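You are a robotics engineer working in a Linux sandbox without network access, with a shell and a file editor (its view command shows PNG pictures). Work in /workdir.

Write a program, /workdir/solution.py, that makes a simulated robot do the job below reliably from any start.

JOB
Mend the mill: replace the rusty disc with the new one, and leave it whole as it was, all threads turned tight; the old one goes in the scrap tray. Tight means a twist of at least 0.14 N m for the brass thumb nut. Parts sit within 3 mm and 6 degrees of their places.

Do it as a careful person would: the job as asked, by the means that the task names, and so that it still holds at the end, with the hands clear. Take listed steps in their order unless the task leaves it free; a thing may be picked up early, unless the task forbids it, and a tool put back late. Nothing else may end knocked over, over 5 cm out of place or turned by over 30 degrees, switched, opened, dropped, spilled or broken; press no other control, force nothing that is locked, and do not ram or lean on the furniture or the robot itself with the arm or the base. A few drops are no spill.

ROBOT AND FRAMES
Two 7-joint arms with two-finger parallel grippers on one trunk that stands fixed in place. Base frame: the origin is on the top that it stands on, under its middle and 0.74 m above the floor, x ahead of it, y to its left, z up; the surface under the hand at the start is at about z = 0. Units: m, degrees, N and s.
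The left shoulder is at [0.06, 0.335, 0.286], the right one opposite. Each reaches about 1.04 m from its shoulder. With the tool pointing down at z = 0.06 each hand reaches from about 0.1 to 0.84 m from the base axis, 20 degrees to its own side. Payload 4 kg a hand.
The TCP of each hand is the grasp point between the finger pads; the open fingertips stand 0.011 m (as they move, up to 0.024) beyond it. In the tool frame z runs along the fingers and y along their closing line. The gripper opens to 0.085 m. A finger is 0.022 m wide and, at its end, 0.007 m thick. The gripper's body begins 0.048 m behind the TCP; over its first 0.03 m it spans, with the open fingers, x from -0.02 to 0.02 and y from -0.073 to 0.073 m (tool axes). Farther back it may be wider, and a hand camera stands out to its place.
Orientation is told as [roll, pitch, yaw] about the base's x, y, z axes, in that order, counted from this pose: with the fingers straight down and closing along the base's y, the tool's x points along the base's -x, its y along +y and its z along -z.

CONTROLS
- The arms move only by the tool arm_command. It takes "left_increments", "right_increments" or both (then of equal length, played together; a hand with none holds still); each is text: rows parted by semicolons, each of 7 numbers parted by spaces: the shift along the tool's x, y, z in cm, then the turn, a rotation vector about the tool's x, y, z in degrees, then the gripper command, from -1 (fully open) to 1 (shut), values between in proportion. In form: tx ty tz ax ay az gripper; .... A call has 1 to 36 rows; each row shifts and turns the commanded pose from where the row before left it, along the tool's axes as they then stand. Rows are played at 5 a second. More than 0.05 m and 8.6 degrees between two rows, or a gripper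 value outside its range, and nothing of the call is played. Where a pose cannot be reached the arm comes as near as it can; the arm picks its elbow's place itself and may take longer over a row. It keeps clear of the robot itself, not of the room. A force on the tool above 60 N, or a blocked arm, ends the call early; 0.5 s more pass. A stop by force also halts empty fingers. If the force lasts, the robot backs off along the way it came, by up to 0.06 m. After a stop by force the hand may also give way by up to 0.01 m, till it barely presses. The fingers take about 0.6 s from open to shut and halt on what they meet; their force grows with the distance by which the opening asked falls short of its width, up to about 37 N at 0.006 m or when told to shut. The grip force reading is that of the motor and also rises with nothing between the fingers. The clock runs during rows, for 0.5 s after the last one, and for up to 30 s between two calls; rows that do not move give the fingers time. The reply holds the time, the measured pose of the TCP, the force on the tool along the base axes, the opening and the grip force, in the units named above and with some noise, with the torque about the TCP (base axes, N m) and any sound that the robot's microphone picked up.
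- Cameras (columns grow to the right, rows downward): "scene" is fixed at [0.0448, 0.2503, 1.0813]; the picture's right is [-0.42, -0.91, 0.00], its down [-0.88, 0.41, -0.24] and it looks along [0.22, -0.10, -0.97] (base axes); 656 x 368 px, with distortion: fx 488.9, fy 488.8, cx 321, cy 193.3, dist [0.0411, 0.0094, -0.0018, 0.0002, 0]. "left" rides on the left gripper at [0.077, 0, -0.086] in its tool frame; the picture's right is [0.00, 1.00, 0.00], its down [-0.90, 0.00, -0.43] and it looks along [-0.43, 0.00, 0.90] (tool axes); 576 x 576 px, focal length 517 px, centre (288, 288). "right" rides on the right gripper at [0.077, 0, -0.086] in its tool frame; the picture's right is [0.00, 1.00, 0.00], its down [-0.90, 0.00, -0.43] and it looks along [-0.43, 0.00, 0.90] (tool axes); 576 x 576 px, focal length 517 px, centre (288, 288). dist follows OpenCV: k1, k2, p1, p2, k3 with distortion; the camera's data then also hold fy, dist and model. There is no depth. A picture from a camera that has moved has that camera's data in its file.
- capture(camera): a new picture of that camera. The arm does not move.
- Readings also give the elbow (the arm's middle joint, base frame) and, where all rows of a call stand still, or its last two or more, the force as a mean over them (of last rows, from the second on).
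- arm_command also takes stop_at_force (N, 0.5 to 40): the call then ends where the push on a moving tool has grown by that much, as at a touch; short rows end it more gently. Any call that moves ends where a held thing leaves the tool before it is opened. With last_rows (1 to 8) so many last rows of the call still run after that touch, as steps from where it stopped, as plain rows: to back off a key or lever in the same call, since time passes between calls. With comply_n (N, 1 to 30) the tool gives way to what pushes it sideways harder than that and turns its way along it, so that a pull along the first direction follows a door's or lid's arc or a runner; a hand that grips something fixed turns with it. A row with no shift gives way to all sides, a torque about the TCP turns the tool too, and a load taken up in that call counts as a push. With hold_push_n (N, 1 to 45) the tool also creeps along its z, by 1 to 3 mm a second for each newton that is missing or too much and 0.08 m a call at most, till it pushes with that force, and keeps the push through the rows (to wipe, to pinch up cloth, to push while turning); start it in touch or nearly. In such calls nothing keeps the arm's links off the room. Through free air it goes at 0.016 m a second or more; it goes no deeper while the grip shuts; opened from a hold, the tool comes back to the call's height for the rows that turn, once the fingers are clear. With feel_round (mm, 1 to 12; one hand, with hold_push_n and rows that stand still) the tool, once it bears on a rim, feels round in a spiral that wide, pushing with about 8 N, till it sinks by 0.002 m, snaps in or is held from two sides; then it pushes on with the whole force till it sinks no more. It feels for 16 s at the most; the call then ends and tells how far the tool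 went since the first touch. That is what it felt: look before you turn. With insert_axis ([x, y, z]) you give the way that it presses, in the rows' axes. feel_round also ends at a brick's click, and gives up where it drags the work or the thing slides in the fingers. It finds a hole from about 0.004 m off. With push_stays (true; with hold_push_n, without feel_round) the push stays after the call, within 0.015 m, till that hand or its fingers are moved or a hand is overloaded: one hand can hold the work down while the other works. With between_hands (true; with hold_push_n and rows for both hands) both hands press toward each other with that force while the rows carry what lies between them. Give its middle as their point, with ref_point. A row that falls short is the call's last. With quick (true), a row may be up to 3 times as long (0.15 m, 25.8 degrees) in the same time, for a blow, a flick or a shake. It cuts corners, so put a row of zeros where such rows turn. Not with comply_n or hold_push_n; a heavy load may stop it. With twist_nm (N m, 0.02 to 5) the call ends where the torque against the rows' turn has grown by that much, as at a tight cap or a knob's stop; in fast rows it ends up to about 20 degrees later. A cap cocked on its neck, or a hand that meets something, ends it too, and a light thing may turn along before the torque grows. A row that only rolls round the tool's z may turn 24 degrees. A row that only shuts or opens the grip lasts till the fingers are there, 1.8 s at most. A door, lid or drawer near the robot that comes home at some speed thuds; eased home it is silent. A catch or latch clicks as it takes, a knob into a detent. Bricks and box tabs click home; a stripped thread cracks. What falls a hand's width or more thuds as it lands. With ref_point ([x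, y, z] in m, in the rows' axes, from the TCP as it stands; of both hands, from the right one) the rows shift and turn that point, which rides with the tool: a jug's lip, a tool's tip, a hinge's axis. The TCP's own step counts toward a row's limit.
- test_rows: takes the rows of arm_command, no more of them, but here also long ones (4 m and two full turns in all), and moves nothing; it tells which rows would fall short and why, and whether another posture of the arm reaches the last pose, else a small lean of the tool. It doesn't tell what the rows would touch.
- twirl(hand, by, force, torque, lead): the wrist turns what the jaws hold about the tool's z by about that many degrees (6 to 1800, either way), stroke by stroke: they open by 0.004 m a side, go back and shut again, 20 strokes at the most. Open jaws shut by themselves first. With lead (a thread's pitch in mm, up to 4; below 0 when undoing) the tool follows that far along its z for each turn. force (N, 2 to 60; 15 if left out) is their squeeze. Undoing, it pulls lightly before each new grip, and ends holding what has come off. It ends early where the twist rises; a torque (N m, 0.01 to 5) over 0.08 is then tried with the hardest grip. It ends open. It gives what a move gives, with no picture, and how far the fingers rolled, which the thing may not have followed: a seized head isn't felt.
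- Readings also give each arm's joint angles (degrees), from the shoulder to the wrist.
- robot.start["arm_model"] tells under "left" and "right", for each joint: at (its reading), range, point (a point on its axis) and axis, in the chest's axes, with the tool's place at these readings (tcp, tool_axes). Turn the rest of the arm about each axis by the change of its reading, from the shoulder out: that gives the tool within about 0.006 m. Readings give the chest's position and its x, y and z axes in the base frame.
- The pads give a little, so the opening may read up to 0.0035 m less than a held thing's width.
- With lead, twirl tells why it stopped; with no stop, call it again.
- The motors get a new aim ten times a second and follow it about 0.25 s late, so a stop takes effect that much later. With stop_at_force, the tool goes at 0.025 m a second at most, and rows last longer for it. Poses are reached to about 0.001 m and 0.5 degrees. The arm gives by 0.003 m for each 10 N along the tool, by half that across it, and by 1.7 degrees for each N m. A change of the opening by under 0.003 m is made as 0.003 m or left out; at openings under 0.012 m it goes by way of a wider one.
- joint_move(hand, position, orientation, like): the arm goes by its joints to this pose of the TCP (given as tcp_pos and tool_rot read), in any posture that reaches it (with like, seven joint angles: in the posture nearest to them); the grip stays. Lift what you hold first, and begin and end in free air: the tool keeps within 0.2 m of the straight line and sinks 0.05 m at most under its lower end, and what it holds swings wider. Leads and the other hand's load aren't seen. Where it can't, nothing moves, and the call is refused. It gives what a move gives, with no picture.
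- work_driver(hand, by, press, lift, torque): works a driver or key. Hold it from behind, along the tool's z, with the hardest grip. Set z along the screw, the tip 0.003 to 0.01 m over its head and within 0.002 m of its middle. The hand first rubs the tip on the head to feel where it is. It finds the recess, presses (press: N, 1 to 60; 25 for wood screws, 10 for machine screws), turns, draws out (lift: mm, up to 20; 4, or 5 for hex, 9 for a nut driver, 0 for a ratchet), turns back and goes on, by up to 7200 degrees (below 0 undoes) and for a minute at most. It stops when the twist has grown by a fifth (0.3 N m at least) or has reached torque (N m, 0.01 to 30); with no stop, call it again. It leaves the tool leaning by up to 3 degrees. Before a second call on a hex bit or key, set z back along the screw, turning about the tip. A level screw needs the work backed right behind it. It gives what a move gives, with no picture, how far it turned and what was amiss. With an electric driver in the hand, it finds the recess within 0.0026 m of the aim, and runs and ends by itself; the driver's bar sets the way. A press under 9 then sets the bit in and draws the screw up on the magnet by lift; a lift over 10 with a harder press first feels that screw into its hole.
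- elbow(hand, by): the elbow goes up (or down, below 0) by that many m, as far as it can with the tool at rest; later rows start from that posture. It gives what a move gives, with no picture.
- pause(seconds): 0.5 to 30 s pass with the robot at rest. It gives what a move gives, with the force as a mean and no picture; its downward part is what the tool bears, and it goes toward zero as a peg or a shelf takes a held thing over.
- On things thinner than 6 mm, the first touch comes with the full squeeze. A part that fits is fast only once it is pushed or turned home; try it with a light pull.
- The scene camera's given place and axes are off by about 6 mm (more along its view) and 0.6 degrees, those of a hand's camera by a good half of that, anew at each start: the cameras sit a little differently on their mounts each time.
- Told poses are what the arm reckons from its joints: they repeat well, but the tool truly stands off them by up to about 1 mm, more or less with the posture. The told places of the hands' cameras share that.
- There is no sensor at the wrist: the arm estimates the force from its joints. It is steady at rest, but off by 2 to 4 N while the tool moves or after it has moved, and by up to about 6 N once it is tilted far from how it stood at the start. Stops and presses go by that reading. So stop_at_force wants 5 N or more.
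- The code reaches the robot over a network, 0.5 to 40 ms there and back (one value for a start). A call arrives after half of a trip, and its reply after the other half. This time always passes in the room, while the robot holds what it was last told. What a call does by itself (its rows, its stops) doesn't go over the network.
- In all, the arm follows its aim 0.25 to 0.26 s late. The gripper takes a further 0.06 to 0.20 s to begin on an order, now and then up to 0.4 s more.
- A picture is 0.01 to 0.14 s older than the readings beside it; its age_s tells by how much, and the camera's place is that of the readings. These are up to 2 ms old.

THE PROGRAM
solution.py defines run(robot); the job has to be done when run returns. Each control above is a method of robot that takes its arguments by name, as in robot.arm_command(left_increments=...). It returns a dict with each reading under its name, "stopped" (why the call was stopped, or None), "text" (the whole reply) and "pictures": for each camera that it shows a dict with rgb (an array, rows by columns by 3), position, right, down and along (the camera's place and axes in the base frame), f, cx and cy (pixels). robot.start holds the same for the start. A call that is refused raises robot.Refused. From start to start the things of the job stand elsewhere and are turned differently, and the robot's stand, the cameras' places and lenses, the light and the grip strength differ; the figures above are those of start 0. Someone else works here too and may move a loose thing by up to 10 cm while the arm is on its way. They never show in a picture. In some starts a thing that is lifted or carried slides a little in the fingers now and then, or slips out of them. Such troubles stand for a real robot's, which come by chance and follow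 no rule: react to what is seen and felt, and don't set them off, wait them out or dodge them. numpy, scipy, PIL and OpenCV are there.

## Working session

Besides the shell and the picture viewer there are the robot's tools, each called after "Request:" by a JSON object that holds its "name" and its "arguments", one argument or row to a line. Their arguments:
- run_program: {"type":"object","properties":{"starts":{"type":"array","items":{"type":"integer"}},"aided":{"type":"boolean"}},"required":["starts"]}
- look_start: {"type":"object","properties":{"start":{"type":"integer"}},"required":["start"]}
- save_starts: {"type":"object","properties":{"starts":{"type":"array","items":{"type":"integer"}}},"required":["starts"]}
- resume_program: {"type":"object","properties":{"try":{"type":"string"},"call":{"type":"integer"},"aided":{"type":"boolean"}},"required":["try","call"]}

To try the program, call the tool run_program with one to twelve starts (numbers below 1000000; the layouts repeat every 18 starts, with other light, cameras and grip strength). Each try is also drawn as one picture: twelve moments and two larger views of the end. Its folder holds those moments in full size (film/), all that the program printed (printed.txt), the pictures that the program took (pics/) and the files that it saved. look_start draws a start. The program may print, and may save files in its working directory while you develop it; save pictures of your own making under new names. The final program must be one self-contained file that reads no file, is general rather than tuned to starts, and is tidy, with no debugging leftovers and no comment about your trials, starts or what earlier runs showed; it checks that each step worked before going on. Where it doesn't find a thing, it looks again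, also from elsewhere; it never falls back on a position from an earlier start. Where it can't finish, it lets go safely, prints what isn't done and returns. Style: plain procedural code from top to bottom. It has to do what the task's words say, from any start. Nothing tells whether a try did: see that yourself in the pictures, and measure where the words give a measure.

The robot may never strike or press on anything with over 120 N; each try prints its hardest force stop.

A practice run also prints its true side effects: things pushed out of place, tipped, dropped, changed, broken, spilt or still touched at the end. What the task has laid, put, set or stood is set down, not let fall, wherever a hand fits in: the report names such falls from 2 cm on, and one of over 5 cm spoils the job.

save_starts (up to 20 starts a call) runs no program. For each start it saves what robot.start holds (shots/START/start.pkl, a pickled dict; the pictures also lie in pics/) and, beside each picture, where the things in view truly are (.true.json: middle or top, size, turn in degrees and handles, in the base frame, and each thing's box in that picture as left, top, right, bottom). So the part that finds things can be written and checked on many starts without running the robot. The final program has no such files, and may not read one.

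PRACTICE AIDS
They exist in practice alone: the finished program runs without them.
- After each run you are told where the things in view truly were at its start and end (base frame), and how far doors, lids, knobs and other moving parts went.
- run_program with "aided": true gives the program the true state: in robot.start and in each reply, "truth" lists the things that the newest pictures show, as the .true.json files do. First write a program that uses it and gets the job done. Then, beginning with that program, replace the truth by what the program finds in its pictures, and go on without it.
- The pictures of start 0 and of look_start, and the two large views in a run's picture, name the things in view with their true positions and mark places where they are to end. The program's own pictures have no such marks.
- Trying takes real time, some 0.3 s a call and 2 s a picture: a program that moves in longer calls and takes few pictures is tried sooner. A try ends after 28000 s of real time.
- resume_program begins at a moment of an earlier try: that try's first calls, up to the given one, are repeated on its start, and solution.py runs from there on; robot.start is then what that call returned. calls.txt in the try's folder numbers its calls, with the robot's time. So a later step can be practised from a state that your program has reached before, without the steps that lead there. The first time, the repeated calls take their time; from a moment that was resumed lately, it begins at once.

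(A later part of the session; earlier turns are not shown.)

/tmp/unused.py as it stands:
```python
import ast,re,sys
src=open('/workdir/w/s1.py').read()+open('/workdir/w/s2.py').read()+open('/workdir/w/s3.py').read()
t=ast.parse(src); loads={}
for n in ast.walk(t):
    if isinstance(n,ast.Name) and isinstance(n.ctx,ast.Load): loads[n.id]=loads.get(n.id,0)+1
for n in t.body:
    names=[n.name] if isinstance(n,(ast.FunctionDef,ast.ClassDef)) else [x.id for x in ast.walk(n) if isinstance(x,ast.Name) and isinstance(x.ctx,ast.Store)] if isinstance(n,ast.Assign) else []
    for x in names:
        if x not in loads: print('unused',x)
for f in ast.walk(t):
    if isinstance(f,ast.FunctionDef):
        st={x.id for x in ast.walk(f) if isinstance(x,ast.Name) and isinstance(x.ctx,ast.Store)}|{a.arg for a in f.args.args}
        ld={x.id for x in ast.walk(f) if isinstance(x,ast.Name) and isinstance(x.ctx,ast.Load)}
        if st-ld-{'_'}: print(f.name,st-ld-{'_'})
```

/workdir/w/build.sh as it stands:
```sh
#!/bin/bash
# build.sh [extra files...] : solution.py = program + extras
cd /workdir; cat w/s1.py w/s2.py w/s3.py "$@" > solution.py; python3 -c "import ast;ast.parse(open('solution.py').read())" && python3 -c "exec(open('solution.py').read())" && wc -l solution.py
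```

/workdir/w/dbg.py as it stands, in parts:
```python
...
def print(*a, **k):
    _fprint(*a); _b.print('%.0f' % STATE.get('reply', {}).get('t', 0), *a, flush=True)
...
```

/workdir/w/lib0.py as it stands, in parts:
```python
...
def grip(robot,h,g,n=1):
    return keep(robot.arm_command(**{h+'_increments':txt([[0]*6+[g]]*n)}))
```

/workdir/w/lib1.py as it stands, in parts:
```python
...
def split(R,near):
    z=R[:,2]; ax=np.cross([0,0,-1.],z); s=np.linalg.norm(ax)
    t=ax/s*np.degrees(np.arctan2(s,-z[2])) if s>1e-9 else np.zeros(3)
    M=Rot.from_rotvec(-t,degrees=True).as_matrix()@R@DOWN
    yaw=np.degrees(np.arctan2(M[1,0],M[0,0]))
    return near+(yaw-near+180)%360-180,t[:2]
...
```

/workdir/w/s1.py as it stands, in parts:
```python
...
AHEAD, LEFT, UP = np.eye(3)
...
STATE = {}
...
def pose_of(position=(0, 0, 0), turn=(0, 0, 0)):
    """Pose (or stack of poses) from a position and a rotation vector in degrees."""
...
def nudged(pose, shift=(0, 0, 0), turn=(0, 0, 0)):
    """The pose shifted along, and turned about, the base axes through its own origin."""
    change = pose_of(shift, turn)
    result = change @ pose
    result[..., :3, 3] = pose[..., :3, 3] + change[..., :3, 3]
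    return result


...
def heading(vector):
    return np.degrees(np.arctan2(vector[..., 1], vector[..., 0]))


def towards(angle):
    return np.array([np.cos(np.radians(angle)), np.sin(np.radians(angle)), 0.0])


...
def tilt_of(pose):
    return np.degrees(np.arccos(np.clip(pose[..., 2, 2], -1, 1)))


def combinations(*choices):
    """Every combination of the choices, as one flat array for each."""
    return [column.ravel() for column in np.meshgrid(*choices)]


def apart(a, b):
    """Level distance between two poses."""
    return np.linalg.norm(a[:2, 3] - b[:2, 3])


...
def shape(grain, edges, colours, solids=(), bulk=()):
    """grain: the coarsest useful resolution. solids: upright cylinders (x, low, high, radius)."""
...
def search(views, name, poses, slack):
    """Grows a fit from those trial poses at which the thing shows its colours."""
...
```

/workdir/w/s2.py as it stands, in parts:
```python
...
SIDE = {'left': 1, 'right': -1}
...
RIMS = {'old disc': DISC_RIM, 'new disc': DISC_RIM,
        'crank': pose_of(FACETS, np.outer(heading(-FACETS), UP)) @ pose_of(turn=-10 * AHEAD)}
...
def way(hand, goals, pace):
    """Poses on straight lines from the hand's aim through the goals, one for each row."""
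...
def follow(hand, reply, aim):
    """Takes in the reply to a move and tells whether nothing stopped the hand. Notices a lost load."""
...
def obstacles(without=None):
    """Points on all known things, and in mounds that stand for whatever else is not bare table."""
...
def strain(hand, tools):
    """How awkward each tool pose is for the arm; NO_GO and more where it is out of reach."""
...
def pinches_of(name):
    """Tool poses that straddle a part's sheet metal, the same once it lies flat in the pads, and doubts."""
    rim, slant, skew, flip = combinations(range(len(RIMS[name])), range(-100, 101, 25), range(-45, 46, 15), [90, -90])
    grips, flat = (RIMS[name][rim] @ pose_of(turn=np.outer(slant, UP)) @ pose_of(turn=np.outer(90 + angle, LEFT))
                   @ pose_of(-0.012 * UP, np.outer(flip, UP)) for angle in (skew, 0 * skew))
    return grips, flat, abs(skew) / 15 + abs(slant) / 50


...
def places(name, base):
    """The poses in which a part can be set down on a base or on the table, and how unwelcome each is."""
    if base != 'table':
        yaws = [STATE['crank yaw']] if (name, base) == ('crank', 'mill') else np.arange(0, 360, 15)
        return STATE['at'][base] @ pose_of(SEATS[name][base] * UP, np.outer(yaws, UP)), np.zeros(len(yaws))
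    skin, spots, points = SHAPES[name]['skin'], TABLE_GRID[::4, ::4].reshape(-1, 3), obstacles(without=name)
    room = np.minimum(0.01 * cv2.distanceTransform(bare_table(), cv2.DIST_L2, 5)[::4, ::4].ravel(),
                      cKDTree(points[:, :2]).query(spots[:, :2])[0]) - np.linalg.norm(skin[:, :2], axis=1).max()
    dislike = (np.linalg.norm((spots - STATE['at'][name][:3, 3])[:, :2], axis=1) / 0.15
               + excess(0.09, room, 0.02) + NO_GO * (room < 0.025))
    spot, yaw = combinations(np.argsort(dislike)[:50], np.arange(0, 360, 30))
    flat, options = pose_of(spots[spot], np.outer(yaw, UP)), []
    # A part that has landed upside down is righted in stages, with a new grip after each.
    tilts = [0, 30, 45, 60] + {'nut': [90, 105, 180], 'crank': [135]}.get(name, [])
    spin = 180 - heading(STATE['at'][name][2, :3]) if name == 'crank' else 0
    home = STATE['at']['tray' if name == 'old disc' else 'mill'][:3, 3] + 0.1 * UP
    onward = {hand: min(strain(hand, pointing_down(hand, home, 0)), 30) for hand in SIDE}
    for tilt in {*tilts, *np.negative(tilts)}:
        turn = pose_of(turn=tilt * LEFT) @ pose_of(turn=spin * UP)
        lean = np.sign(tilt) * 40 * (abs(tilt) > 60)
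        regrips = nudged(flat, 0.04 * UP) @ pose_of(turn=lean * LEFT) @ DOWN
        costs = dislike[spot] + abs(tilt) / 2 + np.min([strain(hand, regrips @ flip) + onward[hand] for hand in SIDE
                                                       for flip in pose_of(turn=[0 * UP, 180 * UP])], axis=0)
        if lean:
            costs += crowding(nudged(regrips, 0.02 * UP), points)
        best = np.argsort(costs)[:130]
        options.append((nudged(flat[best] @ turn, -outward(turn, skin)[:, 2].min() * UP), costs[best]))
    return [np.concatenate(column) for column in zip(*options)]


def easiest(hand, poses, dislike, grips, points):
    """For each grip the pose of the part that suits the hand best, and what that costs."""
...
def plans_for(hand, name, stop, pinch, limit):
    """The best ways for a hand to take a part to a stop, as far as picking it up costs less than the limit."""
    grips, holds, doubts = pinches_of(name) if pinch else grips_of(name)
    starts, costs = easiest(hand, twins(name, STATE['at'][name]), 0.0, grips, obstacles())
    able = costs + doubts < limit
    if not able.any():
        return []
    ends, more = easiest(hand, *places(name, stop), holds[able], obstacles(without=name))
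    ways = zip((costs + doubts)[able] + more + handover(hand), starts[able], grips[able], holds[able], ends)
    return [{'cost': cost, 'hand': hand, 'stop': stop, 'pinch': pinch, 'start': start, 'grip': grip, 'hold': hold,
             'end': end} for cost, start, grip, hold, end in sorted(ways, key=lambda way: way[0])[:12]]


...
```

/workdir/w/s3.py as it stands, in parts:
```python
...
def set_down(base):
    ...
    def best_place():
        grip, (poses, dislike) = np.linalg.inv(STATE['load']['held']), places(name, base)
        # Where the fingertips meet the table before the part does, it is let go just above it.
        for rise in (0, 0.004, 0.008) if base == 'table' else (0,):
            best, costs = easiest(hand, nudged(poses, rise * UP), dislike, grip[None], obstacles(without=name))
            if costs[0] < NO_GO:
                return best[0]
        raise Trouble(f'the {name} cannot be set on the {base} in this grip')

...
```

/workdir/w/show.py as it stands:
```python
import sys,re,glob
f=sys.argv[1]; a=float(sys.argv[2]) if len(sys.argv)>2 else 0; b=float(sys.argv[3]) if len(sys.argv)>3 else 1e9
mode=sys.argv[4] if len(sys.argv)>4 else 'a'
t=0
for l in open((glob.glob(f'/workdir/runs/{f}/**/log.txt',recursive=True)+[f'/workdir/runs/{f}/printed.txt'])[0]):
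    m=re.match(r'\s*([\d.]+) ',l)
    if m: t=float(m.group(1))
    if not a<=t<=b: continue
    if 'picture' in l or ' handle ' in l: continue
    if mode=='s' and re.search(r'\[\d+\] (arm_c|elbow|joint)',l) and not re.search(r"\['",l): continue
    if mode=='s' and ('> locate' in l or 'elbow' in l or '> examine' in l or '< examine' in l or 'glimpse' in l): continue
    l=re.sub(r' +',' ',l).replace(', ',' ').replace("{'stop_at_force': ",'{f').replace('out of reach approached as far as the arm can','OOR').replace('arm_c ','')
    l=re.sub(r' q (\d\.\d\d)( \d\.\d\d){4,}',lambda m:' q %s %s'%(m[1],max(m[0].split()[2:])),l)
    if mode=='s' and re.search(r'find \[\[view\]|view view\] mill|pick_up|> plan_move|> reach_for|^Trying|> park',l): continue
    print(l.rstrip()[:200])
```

```bash
cd /workdir && python3 w/show.py 050_start2026 1380 1545 | grep -vE "joint|> (examine|locate)|< examine" | sed -E 's/ q \[[^]]*\] e \[[^]]*\]//' | cut -c1-220 | head -50; echo ======; python3 w/show.py 050_start2028 200 250 | grep -vE "joint|> (examine|locate)|< examine" | sed -E 's/ q \[[^]]*\] e \[[^]]*\]//' | cut -c1-200 | tail -22
```

```text
1382.6 [510] l 15 [258.5 148.7 137.5] [0.1 -0.1 137.5] F [-0.1 -0.6 1.0] Tz -0.1 w 0.0412
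1384.9 [511] l 9 [258.4 149.2 136.7] [0.1 -0.2 -162.4] F [0.3 0.2 -0.2] Tz -0.05 w 0.0412
1413.9 [512] twirl l 1 {'by': 360 'lead': 1.25 'torque': 0.16} [258.2 148.6 135.5] [0.2 -0.5 31.6] F [-0.6 -0.2 -1.3] Tz 0.02 w 0.0445 ['fingers rolled: 322.
1415.2 [513] l 1 [258.2 148.6 135.5] [0.2 -0.5 31.6] F [-0.6 -0.2 -1.2] Tz 0.02 w 0.0412
1415.2 - track [view mill 0.45] = True (258.0 149.0 0.0 y-112.3 t0.0) q 0.95 TRUE c(280 189 59) y-112.0 t0 z[0.0 0.118]
1415.2 - track [view nut 0.25] = True (257.9 149.1 107.0 y-112.3 t0.0) q 0.57 s0.63 TRUE c(259 149 116) y135.0 t0 z[0.107 0.125]
1418.7 [515] l 13 [258.3 148.8 136.2] [0.1 -0.1 137.5] F [-0.1 0.5 0.6] Tz 0.03 w 0.0412
1421.0 [516] l 9 [258.2 149.1 135.8] [0.0 0.0 -162.5] F [-0.9 1.0 -0.9] Tz -0.11 w 0.0412
1432.9 [517] twirl l 1 {'by': 30 'lead': 1.25 'torque': 0.16} [258.3 148.8 135.9] [0.0 0.1 -164.3] F [0.3 0.6 -0.9] Tz 0.04 w 0.0448 ['fingers rolled: 1.0' '
1434.1 [518] l 1 [258.3 148.8 135.8] [0.0 0.1 -164.3] F [0.3 0.6 -0.9] Tz 0.04 w 0.042
1434.1 - track [view mill 0.45] = True (258.5 148.7 0.0 y-112.3 t0.0) q 1.00 TRUE c(280 189 59) y-112.0 t0 z[0.0 0.118]
1434.1 - track [view nut 0.25] = True (258.4 148.6 106.7 y-112.3 t0.0) q 0.70 TRUE c(259 149 116) y132.0 t0 z[0.107 0.125]
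1436.1 [520] l 7 [258.5 149.0 136.1] [0.1 0.1 137.6] F [-0.4 0.9 0.4] Tz 0.06 w 0.042
1438.4 [521] l 9 [258.3 148.7 135.7] [0.1 -0.3 -162.2] F [0.0 0.5 -0.1] Tz 0.08 w 0.042
1440.0 [522] l 1 [258.2 148.7 135.7] [0.0 -0.2 -162.2] F [-0.1 1.0 1.3] Tz 0.08 w 0.0296
1442.4 [523] l 9 [258.9 148.6 134.7] [0.1 -0.1 177.9] F [-1.0 1.1 4.7] Tz 0.18 w 0.0296
1443.7 [524] l 1 [258.9 148.6 134.7] [0.1 -0.1 177.9] F [-0.3 0.1 -0.5] Tz 0.01 w 0.0424
1443.7 - track [view mill 0.45] = True (258.6 148.8 0.0 y-112.3 t0.0) q 0.97 TRUE c(280 189 59) y-112.0 t0 z[0.0 0.118]
1443.7 - track [view nut 0.25] = False (258.6 148.8 106.7 y-112.3 t0.0) q 0.62 s0.00 TRUE c(259 149 116) y126.0 t0 z[0.107 0.125]
1443.7 > recover [nut the nut is not where it was]
Trying again: the nut is not where it was.
1447.0 [526] l 13 {f10} [258.3 148.4 192.9] [0.1 -0.1 177.4] F [-1.4 -0.4 -1.4] Tz -0.09 w 0.0424
1447.0 > tighten []
1447.0 > bring [nut mill]
1448.6 [527] l 1 [258.2 148.4 192.7] [0.1 -0.1 177.4] F [-1.4 -0.4 -1.3] Tz -0.09 w 0.0851
1465.4 - find [[view view view] mill [0.259 0.149 0. ] 0.15] = [(258.5 148.7 -0.6 y0.0 t0.0) 0.977] TRUE c(280 189 59) y-112.0 t0 z[0.0 0.118]
1481.1 - find [[view view view] nut [0.259 0.149 0.107] 0.15] = [(258.4 149.0 106.3 y-112.4 t0.0) 0.783] TRUE c(259 149 116) y126.0 t0 z[0.107 0.125]
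1481.1 > reach_for [left nut (0.2 0.2 29.0 y129.9 t180.0)]
1486.3 [541] l 1 [258.3 148.5 215.1] [-0.1 0.0 -162.4] F [-0.4 0.6 -1.6] Tz -0.07 w 0.0424
1487.2 [542] l 2 {f10} [258.3 148.5 215.1] [-0.1 0.0 -162.4] F [-0.4 0.7 -1.5] Tz -0.07 w 0.0424
1487.2 - track [view mill 0.45] = True (258.6 149.0 0.0 y-112.4 t0.0) q 0.98 TRUE c(280 189 59) y-112.0 t0 z[0.0 0.118]
1487.2 - track [view nut 0.25] = True (258.5 149.2 106.2 y-112.4 t0.0) q 0.81 TRUE c(259 149 116) y126.0 t0 z[0.107 0.125]
1491.4 [544] l 18 {f10} [258.7 148.9 135.3] [-0.1 0.0 -162.4] F [-0.2 -0.2 -0.4] Tz -0.06 w 0.0424
1491.4 - track [view nut 0.25] = True (257.2 148.4 105.5 y-112.4 t0.0) q 0.57 s0.91 TRUE c(259 149 116) y126.0 t0 z[0.107 0.125]
1492.7 [546] l 2 {f10} [257.4 147.9 134.3] [-0.1 0.0 -162.4] F [-0.5 -0.9 0.1] Tz -0.03 w 0.0424
1504.0 [547] twirl l 1 {'by': 360 'lead': 1.25 'torque': 0.16} [257.3 148.4 134.2] [-0.1 0.0 -163.6] F [0.5 0.3 -0.2] Tz -0.06 w 0.0445 ['fingers rolled: 1.0'
1505.2 [548] l 1 [257.3 148.4 134.2] [-0.1 0.0 -163.6] F [0.6 0.3 -0.1] Tz -0.06 w 0.0412
1505.2 - track [view mill 0.45] = True (258.1 149.0 0.0 y-112.4 t0.0) q 1.00 TRUE c(284 186 59) y-119.0 t0 z[0.0 0.118]
1505.2 - track [view nut 0.25] = True (257.5 148.9 106.1 y-112.4 t0.0) q 0.64 s0.90 TRUE c(259 149 116) y122.0 t0 z[0.107 0.125]
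1507.7 [550] l 8 [258.3 149.5 135.1] [0.2 -0.1 137.0] F [-0.9 -0.3 0.4] Tz 0.01 w 0.0412
1510.0 [551] l 9 [258.4 149.2 135.1] [0.1 0.0 -162.6] F [-0.3 -0.5 -0.4] Tz 0.15 w 0.0412
1521.3 [552] twirl l 1 {'by': 30 'lead': 1.25 'torque': 0.16} [258.5 149.2 135.0] [0.1 -0.1 -163.2] F [0.0 0.8 -1.3] Tz 0.02 w 0.0441 ['fingers rolled: 0.0' '
1522.5 [553] l 1 [258.5 149.2 135.0] [0.1 -0.1 -163.2] F [0.0 0.8 -1.3] Tz 0.02 w 0.0412
1522.5 - track [view mill 0.45] = True (257.9 148.9 0.0 y-112.4 t0.0) q 1.00 TRUE c(285 186 59) y-120.0 t0 z[0.0 0.118]
1522.5 - track [view nut 0.25] = True (256.9 148.6 105.7 y-112.4 t0.0) q 0.66 s0.88 TRUE c(258 149 116) y122.0 t0 z[0.107 0.125]
1525.0 [555] l 8 [257.8 148.9 135.0] [0.0 0.0 137.4] F [-0.1 2.7 -0.3] Tz -0.02 w 0.0412
1527.3 [556] l 9 [257.5 149.1 134.6] [0.2 -0.1 -162.4] F [-0.7 0.6 -1.0] Tz -0.05 w 0.0412
1528.5 [557] l 1 [257.6 149.1 134.7] [0.2 -0.1 -162.4] F [-0.6 0.7 -0.8] Tz -0.04 w 0.0293
1530.8 [558] l 9 [258.3 148.9 133.5] [0.1 0.2 178.4] F [-1.0 0.0 4.6] Tz 0.29 w 0.03
1532.1 [559] l 1 [258.3 148.9 133.4] [0.1 0.2 178.4] F [-0.1 -0.2 -0.6] Tz -0.06 w 0.042
======
 207.7 - track [view mill 0.45] = True (306.0 166.8 0.0 y-64.3 t0.0) q 0.93 TRUE c(291 209 59) y-64.0 t0 z[0.0 0.118]
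 207.7 - track [view nut 0.25] = True (306.4 167.1 111.1 y-64.3 t0.0) q 0.61 s0.73 TRUE c(306 167 121) y-46.0 t0 z[0.112 0.13]
 208.9 [84] l 2 [306.0 167.2 139.9] [-0.1 -0.2 23.5] F [0.1 -0.9 -1.0] Tz 0.05 w 0.0424
 210.0 [85] l 1 [306.2 166.6 140.0] [-0.2 -0.2 23.5] F [0.0 -3.0 -1.0] Tz 0.07 w 0.0296
 216.6 [86] l 30 [306.5 166.7 140.7] [0.2 0.0 -92.3] F [0.9 -0.6 -1.9] Tz 0.11 w 0.0291
 217.5 [87] l 2 [306.5 166.7 140.7] [0.2 0.0 -92.4] F [0.7 -0.6 -2.0] Tz 0.15 w 0.0291
 218.6 [88] l 1 [306.5 166.7 140.7] [0.2 0.0 -92.4] F [0.3 -0.4 -2.3] Tz 0.11 w 0.0424
 222.1 [89] l 15 [305.6 167.0 140.7] [-0.2 0.1 145.6] F [0.4 -0.8 -2.3] Tz 0.13 w 0.0424
 225.8 [90] l 16 [305.8 166.6 140.6] [-0.1 0.1 23.4] F [0.6 -1.4 -1.1] Tz 0.17 w 0.0424
 225.8 - track [view mill 0.45] = True (305.9 166.6 0.0 y-64.3 t0.0) q 0.90 TRUE c(291 209 59) y-64.0 t0 z[0.0 0.118]
 225.8 - track [view nut 0.25] = True (306.6 167.0 112.0 y-64.3 t0.0) q 0.60 s0.81 TRUE c(306 167 122) y-165.0 t0 z[0.113 0.131]
 227.1 [92] l 2 [305.8 166.5 140.6] [-0.1 0.1 23.5] F [0.5 -1.4 -1.1] Tz 0.17 w 0.0424
 228.2 [93] l 1 [305.8 166.5 140.7] [-0.1 0.1 23.5] F [0.6 -1.5 -1.2] Tz 0.18 w 0.0296
 235.2 [94] l 32 [305.0 165.8 141.8] [-0.1 -0.3 -92.5] F [-1.3 -0.8 -2.1] Tz 0.07 w 0.0291
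 236.9 [95] l 11 {f6} [306.0 165.3 143.3] [-0.2 -0.4 -92.7] F [-1.4 -1.8 -1.4] Tz 0.04 w 0.0291 ['stopped in row 6 (left hand): the force on the tool changed
 237.9 [96] l 2 [306.1 165.7 143.5] [0.0 -0.4 -92.7] F [-3.4 -3.9 1.5] Tz 0.11 w 0.0291
 239.8 [97] l 1 [306.1 164.7 143.1] [-0.1 -0.2 -92.7] F [0.0 -0.1 -2.9] Tz 0.14 w 0.0424
 243.3 [98] l 15 [305.4 168.1 141.2] [-0.5 0.0 145.5] F [-0.7 -0.8 -1.4] Tz 0.22 w 0.0424
 247.1 [99] l 16 [305.3 167.9 141.1] [0.2 -0.4 23.4] F [0.6 0.0 -3.0] Tz 0.14 w 0.0424
 247.1 - track [view mill 0.45] = False (305.9 166.6 0.0 y-64.3 t0.0) q 0.25 s0.19 TRUE c(291 204 59) y-66.0 t0 z[0.0 0.118]
 247.1 > recover [nut the mill is not where it was]
Trying again: the mill is not where it was.
```

```bash
cd /workdir && cat > /tmp/h.py <<'EOF'
import re,glob,numpy as np
R=[]
for f in sorted(glob.glob('/workdir/runs/0[45]*/log.txt')):
    if int(f.split('/')[-2][:3])<45: continue
    L=open(f).read().split('\n')
    idx=[i for i,l in enumerate(L) if '< tighten = True' in l]
    if not idx: continue
    seg=L[max(0,idx[-1]-22):idx[-1]]
    calls=[re.search(r'arm_c . (\d+) .* F \[(.*?)\] Tz (\S+) w (\S+)',l) for l in seg]; calls=[c for c in calls if c]
    shut,turn,rel=calls[-4:-1]
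    nut=[float(re.search(r'TRUE .* y(\S+)',l)[1]) for l in seg if 'track [view nut' in l][-2:]
    mill=[float(re.search(r'TRUE .* y(\S+)',l)[1]) for l in seg if 'track [view mill' in l][-2:]
    R.append((float(turn[3])-float(shut[3]),float(turn[3])-float(rel[3]),(nut[1]-nut[0]+180)%360-180,mill[1]-mill[0],float(turn[2].split(',')[2])))
R=np.array(R); print(len(R)); np.set_printoptions(linewidth=200,suppress=True)
for n,c in zip(('dTz vs shut','dTz vs released','nut turn','mill turn','Fz'),R.T): print(n,'mean %.2f sd %.2f'%(c.mean(),c.std()),np.round(np.sort(c),2))
EOF
python3 /tmp/h.py
```

```text
0
```

```bash
cd /workdir && grep -h "tighten" runs/048_start2014/log.txt | cat -A | head -3; sed -i "s/'< tighten = True' in l/re.search(r'< tighten +=  *True',l)/" /tmp/h.py; python3 /tmp/h.py
```

```text
 607.9 > tighten [] $
 847.8 < tighten  = True  4.3s$Traceback (most recent call last):
  File "/tmp/h.py", line 10, in <module>
    shut,turn,rel=calls[-4:-1]
    ^^^^^^^^^^^^^
ValueError: not enough values to unpack (expected 3, got 0)
```

```bash
cd /workdir && grep -B12 -E "< tighten +=  *True" runs/048_start2014/log.txt | cut -c1-200 | head -14; sed -i "s/r'arm_c . (\\\\d+) .\* F/r'arm_c . (\\\\d+) .*F/" /tmp/h.py; grep -n "calls=" /tmp/h.py
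```

```text
 833.9   [304] picture left
 833.9   - track [view mill 0.45] = True (354.9 172.0 0.0 y-75.5 t0.0) q 1.00 TRUE c(349 216 59) y-76.0 t0 z[0.0, 0.118] 
 833.9   - track [view nut 0.25] = True (354.2 171.6 105.6 y-75.5 t0.0) q 0.68 s0.78 TRUE c(355 172 116) y107.0 t0 z[0.107, 0.125] 
 836.2   [305] arm_c l 7  [354.8, 171.9, 134.8] [-0.3, 0.0, 150.9] F [-0.8, -1.6, 1.1] Tz 0.13 w 0.0425 q [11, 20, -21, 121, 11, 40, -11] e [200, 307, 681] 
 838.5   [306] arm_c l 9  [355.1, 172.0, 134.2] [0.0, -0.1, -149.0] F [0.2, -1.1, 1.6] Tz 0.06 w 0.0425 q [23, 18, -5, 121, 2, 40, -61] e [186, 281, 684] 
 839.7   [307] arm_c l 1  [355.2, 171.4, 134.4] [0.1, -0.1, -149.0] F [1.1, -4.6, 0.5] Tz 0.11 w 0.0291 q [23, 18, -5, 121, 2, 40, -61] e [186, 281, 684] 
 842.0   [308] arm_c l 9  [355.3, 171.5, 133.2] [0.1, 0.1, -168.7] F [-1.0, -1.5, 7.8] Tz 0.32 w 0.0295 q [19, 19, -10, 121, 5, 39, -44] e [191, 289, 684] 
 843.4   [309] arm_c l 1  [355.2, 171.6, 133.1] [0.1, 0.1, -168.7] F [-0.3, -0.7, 2.7] Tz 0.18 w 0.0418 q [19, 19, -10, 121, 5, 39, -45] e [191, 289, 684] 
 843.4   [310] picture left
 843.4   - track [view mill 0.45] = True (355.1 171.8 0.0 y-75.5 t0.0) q 1.00 TRUE c(349 216 59) y-76.0 t0 z[0.0, 0.118] 
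 843.4   - track [view nut 0.25] = True (354.4 171.6 106.0 y-75.5 t0.0) q 0.66 s0.88 TRUE c(355 171 116) y107.0 t0 z[0.107, 0.125] 
 847.8   [311] arm_c l 17 {'stop_at_force': 10} [354.8, 171.3, 211.7] [0.1, 0.1, -169.2] F [0.7, -2.4, 0.8] Tz -0.16 w 0.0415 q [18, 10, -11, 114, 2, 55, -41] e [135, 310, 699] 
 847.8 < tighten  = True  4.3s
9:    calls=[re.search(r'arm_c . (\d+) .*F \[(.*?)\] Tz (\S+) w (\S+)',l) for l in seg]; calls=[c for c in calls if c]
```

```bash
cd /workdir && sed -i "s/    shut,turn,rel=calls\[-4:-1\]/    if len(calls)<4: print('skip',f); continue\n    shut,turn,rel=calls[-4:-1]/" /tmp/h.py && python3 /tmp/h.py
```

```text
skip /workdir/runs/045_start2002/log.txt
skip /workdir/runs/045_start2003/log.txt
skip /workdir/runs/045_start2005/log.txt
skip /workdir/runs/045_start2006/log.txt
skip /workdir/runs/045_start2007/log.txt
skip /workdir/runs/045_start2008/log.txt
skip /workdir/runs/045_start2009/log.txt
skip /workdir/runs/045_start2010/log.txt
skip /workdir/runs/045_start2011/log.txt
skip /workdir/runs/045_start2012/log.txt
skip /workdir/runs/045_start2013/log.txt
25
dTz vs shut mean 0.28 sd 0.17 [-0.06  0.    0.06  0.06  0.07  0.09  0.21  0.21  0.24  0.24  0.27  0.31  0.32  0.33  0.33  0.34  0.36  0.36  0.4   0.41  0.46  0.48  0.5   0.53  0.55]
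dTz vs released mean 0.28 sd 0.13 [0.   0.02 0.04 0.11 0.14 0.15 0.22 0.24 0.24 0.27 0.3  0.31 0.31 0.31 0.32 0.33 0.35 0.35 0.36 0.36 0.38 0.4  0.44 0.46 0.49]
nut turn mean -4.64 sd 3.20 [-12. -12.  -8.  -8.  -8.  -7.  -7.  -6.  -5.  -5.  -5.  -4.  -4.  -4.  -4.  -3.  -3.  -3.  -2.  -2.  -2.  -1.  -1.   0.   0.]
mill turn mean -0.28 sd 1.37 [-7.  0.  0.  0.  0.  0.  0.  0.  0.  0.  0.  0.  0.  0.  0.  0.  0.  0.  0.  0.  0.  0.  0.  0.  0.]
Fz mean 4.99 sd 1.46 [3.  3.  3.1 3.2 3.5 3.6 3.9 4.1 4.6 4.6 4.6 4.6 4.6 4.6 4.8 5.  5.3 5.4 6.3 6.7 6.7 6.9 7.1 7.7 7.8]
```

```bash
cd /workdir && cat >> /tmp/h.py <<'EOF'
for f in sorted(glob.glob('/workdir/runs/0[45]*/log.txt')):
    if int(f.split('/')[-2][:3])<46: continue
    L=open(f).read().split('\n')
    idx=[i for i,l in enumerate(L) if re.search(r'< tighten +=  *True',l)]
    if not idx: continue
    seg=L[max(0,idx[-1]-30):idx[-1]]
    calls=[c for c in [re.search(r'arm_c (.) (\d+) .*F \[(.*?)\] Tz (\S+) w (\S+)',l) for l in seg] if c]
    nut=[float(re.search(r'TRUE .* y(\S+)',l)[1]) for l in seg if 'track [view nut' in l][-3:]
    mill=[float(re.search(r'TRUE .* y(\S+)',l)[1]) for l in seg if 'track [view mill' in l][-3:]
    print(f.split('/')[-2],calls[-1][1],'Tz',[c[4] for c in calls[-6:-1]],'w',[c[5] for c in calls[-4:-2]],'Fz',calls[-3][3].split(',')[2],'rel',[(n-m)%360 for n,m in zip(nut,mill)],'mill',mill)
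EOF
python3 /tmp/h.py | tail -25
```

```text
048_start2004 l Tz ['-0.04', '-0.18', '-0.19', '0.05', '0.01'] w ['0.0299', '0.0293'] Fz  5.3 rel [253.0, 250.0, 245.0] mill [-87.0, -87.0, -87.0]
048_start2014 l Tz ['0.13', '0.06', '0.11', '0.32', '0.18'] w ['0.0291', '0.0295'] Fz  7.8 rel [193.0, 183.0, 183.0] mill [-76.0, -76.0, -76.0]
048_start2015 l Tz ['0.11', '0.07', '0.08', '0.44', '0.13'] w ['0.0291', '0.03'] Fz  4.6 rel [229.0, 227.0, 225.0] mill [-133.0, -133.0, -133.0]
048_start2016 l Tz ['-0.04', '0.02', '0.01', '0.22', '-0.05'] w ['0.0296', '0.0292'] Fz  4.6 rel [222.0, 223.0, 211.0] mill [-92.0, -92.0, -92.0]
048_start2017 l Tz ['-0.05', '-0.1', '-0.1', '-0.01', '-0.03'] w ['0.03', '0.0297'] Fz  3.2 rel [217.0, 214.0, 208.0] mill [-74.0, -74.0, -74.0]
048_start2018 l Tz ['0.17', '0.25', '0.13', '0.61', '0.23'] w ['0.0292', '0.03'] Fz  4.6 rel [275.0, 269.0, 267.0] mill [-110.0, -111.0, -111.0]
048_start2019 l Tz ['0.09', '0.14', '0.17', '0.24', '0.09'] w ['0.0292', '0.0297'] Fz  6.7 rel [233.0, 224.0, 224.0] mill [-83.0, -83.0, -83.0]
048_start2020 r Tz ['0.07', '0.06', '0.03', '0.56', '0.12'] w ['0.0296', '0.0292'] Fz  3.1 rel [262.0, 260.0, 252.0] mill [-4.0, -4.0, -4.0]
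048_start2021 l Tz ['-0.14', '-0.14', '-0.13', '0.42', '0.07'] w ['0.03', '0.0293'] Fz  3.6 rel [356.0, 357.0, 353.0] mill [-101.0, -101.0, -101.0]
048_start2022 l Tz ['0.04', '-0.03', '-0.04', '0.23', '-0.08'] w ['0.0293', '0.03'] Fz  4.1 rel [244.0, 237.0, 235.0] mill [-87.0, -87.0, -87.0]
048_start2023 l Tz ['-0.02', '0.05', '-0.01', '0.05', '-0.19'] w ['0.03', '0.0291'] Fz  4.8 rel [231.0, 231.0, 227.0] mill [-96.0, -96.0, -96.0]
048_start2024 l Tz ['-0.08', '0.07', '0.15', '0.51', '0.02'] w ['0.0292', '0.03'] Fz  3.5 rel [207.0, 202.0, 197.0] mill [-99.0, -99.0, -106.0]
049_start1 l Tz ['-0.13', '0.15', '0.18', '0.24', '-0.12'] w ['0.0293', '0.0297'] Fz  3.9 rel [201.0, 198.0, 191.0] mill [-72.0, -72.0, -72.0]
049_start10 l Tz ['-0.04', '-0.1', '-0.03', '0.3', '0.0'] w ['0.0292', '0.03'] Fz  6.3 rel [154.0, 148.0, 145.0] mill [-119.0, -120.0, -120.0]
049_start13 l Tz ['0.01', '0.02', '0.07', '0.48', '0.08'] w ['0.0292', '0.0297'] Fz  7.1 rel [329.0, 323.0, 315.0] mill [-80.0, -80.0, -80.0]
049_start16 l Tz ['-0.13', '-0.08', '-0.15', '0.19', '-0.13'] w ['0.0292', '0.03'] Fz  6.9 rel [215.0, 211.0, 206.0] mill [-77.0, -77.0, -77.0]
049_start5 l Tz ['0.03', '0.06', '0.11', '0.05', '-0.06'] w ['0.0291', '0.0297'] Fz  5.0 rel [352.0, 344.0, 343.0] mill [-100.0, -100.0, -100.0]
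049_start7 l Tz ['-0.03', '0.1', '0.08', '0.08', '0.08'] w ['0.0301', '0.029'] Fz  5.4 rel [323.0, 319.0, 314.0] mill [-96.0, -96.0, -96.0]
050_start2025 l Tz ['0.12', '0.16', '0.17', '0.48', '0.24'] w ['0.0287', '0.0301'] Fz  6.7 rel [272.0, 266.0, 263.0] mill [-103.0, -104.0, -104.0]
050_start2026 l Tz ['-0.02', '-0.05', '-0.04', '0.29', '-0.06'] w ['0.0293', '0.03'] Fz  4.6 rel [241.0, 242.0, 238.0] mill [-119.0, -120.0, -120.0]
050_start2028 l Tz ['-0.12', '-0.1', '-0.04', '0.46', '0.13'] w ['0.0299', '0.0289'] Fz  3.0 rel [119.0, 120.0, 116.0] mill [-67.0, -67.0, -67.0]
050_start2029 l Tz ['0.05', '-0.01', '-0.01', '0.23', '0.01'] w ['0.0288', '0.03'] Fz  4.6 rel [249.0, 240.0, 239.0] mill [-83.0, -83.0, -83.0]
050_start2030 l Tz ['-0.05', '-0.03', '-0.07', '0.39', '0.08'] w ['0.0292', '0.03'] Fz  4.6 rel [251.0, 245.0, 242.0] mill [-121.0, -121.0, -121.0]
050_start2031 l Tz ['0.15', '0.15', '0.13', '0.45', '0.09'] w ['0.0292', '0.0296'] Fz  3.0 rel [220.0, 218.0, 210.0] mill [-108.0, -108.0, -108.0]
050_start2032 l Tz ['0.15', '0.05', '0.05', '0.45', '-0.01'] w ['0.0297', '0.029'] Fz  7.7 rel [266.0, 264.0, 257.0] mill [-76.0, -76.0, -76.0]
```

```bash
cd /workdir && grep -l crack runs/0[45]*/log.txt; awk 'length>110{print FILENAME":"FNR": "$0}' w/s1.py w/s2.py w/s3.py
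```

```text
w/s2.py:56:     return np.array([swing, shoulder, elbow, heading(rest[..., :3, 2]), tilt_of(rest), heading(rest[..., 2, :3])])
w/s2.py:133:         if not follow(hand, STATE['robot'].arm_command(**{f'{hand}_increments': ';'.join(rows)}, **guard), aim):
w/s2.py:214:     return np.vstack([mounds[mounds[:, 2] > 0.03], *(skin for name, skin in skins.items() if name != without)])
w/s2.py:262:     spots = np.array([shoulder * [1, 1, 0] + 0.3 * towards(side * angle) + 0.38 * UP for angle in range(0, 76, 15)])
w/s2.py:356:     rim, slant, skew, flip = combinations(range(len(RIMS[name])), range(-100, 101, 25), range(-45, 46, 15), [90, -90])
w/s2.py:357:     grips, flat = (RIMS[name][rim] @ pose_of(turn=np.outer(slant, UP)) @ pose_of(turn=np.outer(90 + angle, LEFT))
w/s2.py:379:                       cKDTree(points[:, :2]).query(spots[:, :2])[0]) - np.linalg.norm(skin[:, :2], axis=1).max()
w/s2.py:393:         costs = dislike[spot] + abs(tilt) / 2 + np.min([strain(hand, regrips @ flip) + onward[hand] for hand in SIDE
w/s2.py:428:     """The best ways for a hand to take a part to a stop, as far as picking it up costs less than the limit."""
w/s2.py:436:     return [{'cost': cost, 'hand': hand, 'stop': stop, 'pinch': pinch, 'start': start, 'grip': grip, 'hold': hold,
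w/s2.py:448:                 plans += [dict(plan, cost=plan['cost'] + detour) for plan in plans_for(hand, name, stop, pinch, limit)]
w/s3.py:166:             yaw, sink = combinations(range(0, 360 * turned + 1, 3), [0, 0.003, 0.007] if name == 'nut' else [0])
w/s3.py:363:         shifts = (length * towards(angle) for length in np.arange(0, 0.5, 0.01) for angle in range(0, 360, 15))
w/s3.py:475:             best, costs = easiest(hand, nudged(poses, rise * UP), dislike, grip[None], obstacles(without=name))
w/s3.py:557:                 if attempt > 2 and name == 'nut' and 0.015 < apart(STATE['at'][name], STATE['at']['mill']) < 0.07:
```

```bash
cd /workdir && python3 - <<'EOF'
def sub(f,pairs):
    s=open(f).read()
    for a,b in pairs:
        assert s.count(a)==1,a
        s=s.replace(a,b)
    open(f,'w').write(s)
sub('w/s2.py',[
("    return np.array([swing, shoulder, elbow, heading(rest[..., :3, 2]), tilt_of(rest), heading(rest[..., 2, :3])])\n",
 "    twist, bend, roll = heading(rest[..., :3, 2]), tilt_of(rest), heading(rest[..., 2, :3])\n    return np.array([swing, shoulder, elbow, twist, bend, roll])\n"),
("        if not follow(hand, STATE['robot'].arm_command(**{f'{hand}_increments': ';'.join(rows)}, **guard), aim):\n",
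 "        reply = STATE['robot'].arm_command(**{f'{hand}_increments': ';'.join(rows)}, **guard)\n        if not follow(hand, reply, aim):\n"),
("    return np.vstack([mounds[mounds[:, 2] > 0.03], *(skin for name, skin in skins.items() if name != without)])\n",
 "    skins.pop(without, None)\n    return np.vstack([mounds[mounds[:, 2] > 0.03], *skins.values()])\n"),
("    spots = np.array([shoulder * [1, 1, 0] + 0.3 * towards(side * angle) + 0.38 * UP for angle in range(0, 76, 15)])\n",
 "    spots = [*shoulder[:2], 0.38] + np.array([0.3 * towards(side * angle) for angle in range(0, 76, 15)])\n"),
("    rim, slant, skew, flip = combinations(range(len(RIMS[name])), range(-100, 101, 25), range(-45, 46, 15), [90, -90])\n"
 "    grips, flat = (RIMS[name][rim] @ pose_of(turn=np.outer(slant, UP)) @ pose_of(turn=np.outer(90 + angle, LEFT))\n"
 "                   @ pose_of(-0.012 * UP, np.outer(flip, UP)) for angle in (skew, 0 * skew))\n",
 "    rim, slant, skew, flip = combinations(range(len(RIMS[name])), range(-100, 101, 25), range(-45, 46, 15),\n"
 "                                          [90, -90])\n"
 "    edges, jaws = RIMS[name][rim] @ pose_of(turn=np.outer(slant, UP)), pose_of(-0.012 * UP, np.outer(flip, UP))\n"
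 "    grips, flat = (edges @ pose_of(turn=np.outer(90 + angle, LEFT)) @ jaws for angle in (skew, 0 * skew))\n"),
("                      cKDTree(points[:, :2]).query(spots[:, :2])[0]) - np.linalg.norm(skin[:, :2], axis=1).max()\n",
 "                      cKDTree(points[:, :2]).query(spots[:, :2])[0])\n    room -= np.linalg.norm(skin[:, :2], axis=1).max()\n"),
("        costs = dislike[spot] + abs(tilt) / 2 + np.min([strain(hand, regrips @ flip) + onward[hand] for hand in SIDE\n"
 "                                                       for flip in pose_of(turn=[0 * UP, 180 * UP])], axis=0)\n",
 "        strains = [strain(hand, regrips @ pose_of(turn=flip * UP)) + onward[hand]\n"
 "                   for hand in SIDE for flip in (0, 180)]\n"
 "        costs = dislike[spot] + abs(tilt) / 2 + np.min(strains, axis=0)\n"),
('    """The best ways for a hand to take a part to a stop, as far as picking it up costs less than the limit."""\n',
 '    """The best ways for a hand to take a part to a stop, if picking it up costs less than the limit."""\n'),
("    return [{'cost': cost, 'hand': hand, 'stop': stop, 'pinch': pinch, 'start': start, 'grip': grip, 'hold': hold,\n"
 "             'end': end} for cost, start, grip, hold, end in sorted(ways, key=lambda way: way[0])[:12]]\n",
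 "    return [{'cost': cost, 'hand': hand, 'stop': stop, 'pinch': pinch,\n"
 "             'start': start, 'grip': grip, 'hold': hold, 'end': end}\n"
 "            for cost, start, grip, hold, end in sorted(ways, key=lambda way: way[0])[:12]]\n"),
("                plans += [dict(plan, cost=plan['cost'] + detour) for plan in plans_for(hand, name, stop, pinch, limit)]\n",
 "                plans += [dict(plan, cost=plan['cost'] + detour)\n                          for plan in plans_for(hand, name, stop, pinch, limit)]\n"),
])
sub('w/s3.py',[
("            yaw, sink = combinations(range(0, 360 * turned + 1, 3), [0, 0.003, 0.007] if name == 'nut' else [0])\n",
 "            sinks = [0, 0.003, 0.007] if name == 'nut' else [0]\n            yaw, sink = combinations(range(0, 360 * turned + 1, 3), sinks)\n"),
("        shifts = (length * towards(angle) for length in np.arange(0, 0.5, 0.01) for angle in range(0, 360, 15))\n",
 "        shifts = (0.01 * steps * towards(angle) for steps in range(50) for angle in range(0, 360, 15))\n"),
("        grip, (poses, dislike) = np.linalg.inv(STATE['load']['held']), places(name, base)\n",
 "        grips, points = np.linalg.inv(STATE['load']['held'])[None], obstacles(without=name)\n        poses, dislike = places(name, base)\n"),
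("            best, costs = easiest(hand, nudged(poses, rise * UP), dislike, grip[None], obstacles(without=name))\n",
 "            best, costs = easiest(hand, nudged(poses, rise * UP), dislike, grips, points)\n"),
("                if attempt > 2 and name == 'nut' and 0.015 < apart(STATE['at'][name], STATE['at']['mill']) < 0.07:\n",
 "                in_bowl = 0.015 < apart(STATE['at'][name], STATE['at']['mill']) < 0.07\n                if name == 'nut' and in_bowl and attempt > 2:\n"),
])
EOF
awk 'length>110{print FILENAME":"FNR": "length}' w/s1.py w/s2.py w/s3.py; w/build.sh; python3 /tmp/unused.py; cat > /tmp/eq.py <<'EOF'
# the tidied helpers give the same values as before
import numpy as np
def env(suffix):
    g={}; exec(''.join(open(f'/workdir/w/s{i}.py{suffix}').read() for i in (1,2,3)),g); S=g['STATE']
    S.update({'at':{'mill':g['standing']((0.3,0.17),0,-90),'rest':g['standing']((0.35,0.45)),'tray':g['standing']((0.35,-0.2)),'crank':g['pose_of']((0.45,0.3,0.02),(40,20,0)),'nut':g['standing']((0.2,0))},
      'sure':{'mill','rest','tray'},'bare':np.ones(g['TABLE_GRID'].shape[:2],bool),'missed':{'left':[],'right':[]},'working':'left',
      'shoulder':{'left':np.array([0.06,0.335,0.286]),'right':np.array([0.06,-0.335,0.286])}})
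    S['bare'][:,65:80]=False
    out=[g['parking_spots']('left'),g['parking_spots']('right'),g['obstacles']('crank'),g['obstacles'](),*g['pinches_of']('crank'),*g['pinches_of']('old disc'),g['posture']('left',g['pointing_down']('left',np.array([.3,.1,.1]),30))]
    for n in ('crank','nut'):
        p,c=g['places'](n,'table'); o=np.argsort(c,kind='stable'); out+=[c[o]]
    out+=[np.array([p['cost'] for p in g['plans_for']('left','crank','rest',False,1000)])]
    return out
for a,b in zip(env(''),env('.bak13')): print(a.shape,b.shape,np.allclose(a,b),end='; ')
EOF
python3 /tmp/eq.py
```

```text
w/s2.py:361: 111
1595 solution.py
(4, 3) (4, 3) True; (1, 3) (1, 3) True; (2535, 3) (2535, 3) True; (3163, 3) (3163, 3) True; (756, 4, 4) (756, 4, 4) True; (756, 4, 4) (756, 4, 4) True; (756,) (756,) True; (126, 4, 4) (126, 4, 4) True; (126, 4, 4) (126, 4, 4) True; (126,) (126,) True; (6,) (6,) True; (1170,) (1170,) True; (1690,) (1690,) True; (12,) (12,) True; 
```

```bash
cd /workdir && python3 - <<'EOF'
s=open('w/s2.py').read()
a="    edges, jaws = RIMS[name][rim] @ pose_of(turn=np.outer(slant, UP)), pose_of(-0.012 * UP, np.outer(flip, UP))\n"
b="    edges = RIMS[name][rim] @ pose_of(turn=np.outer(slant, UP))\n    jaws = pose_of(-0.012 * UP, np.outer(flip, UP))\n"
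assert a in s; open('w/s2.py','w').write(s.replace(a,b))
EOF
w/build.sh && cp solution.py w/clean_052.py && w/build.sh w/dbg.py
```

```text
1596 solution.py
1673 solution.py
```

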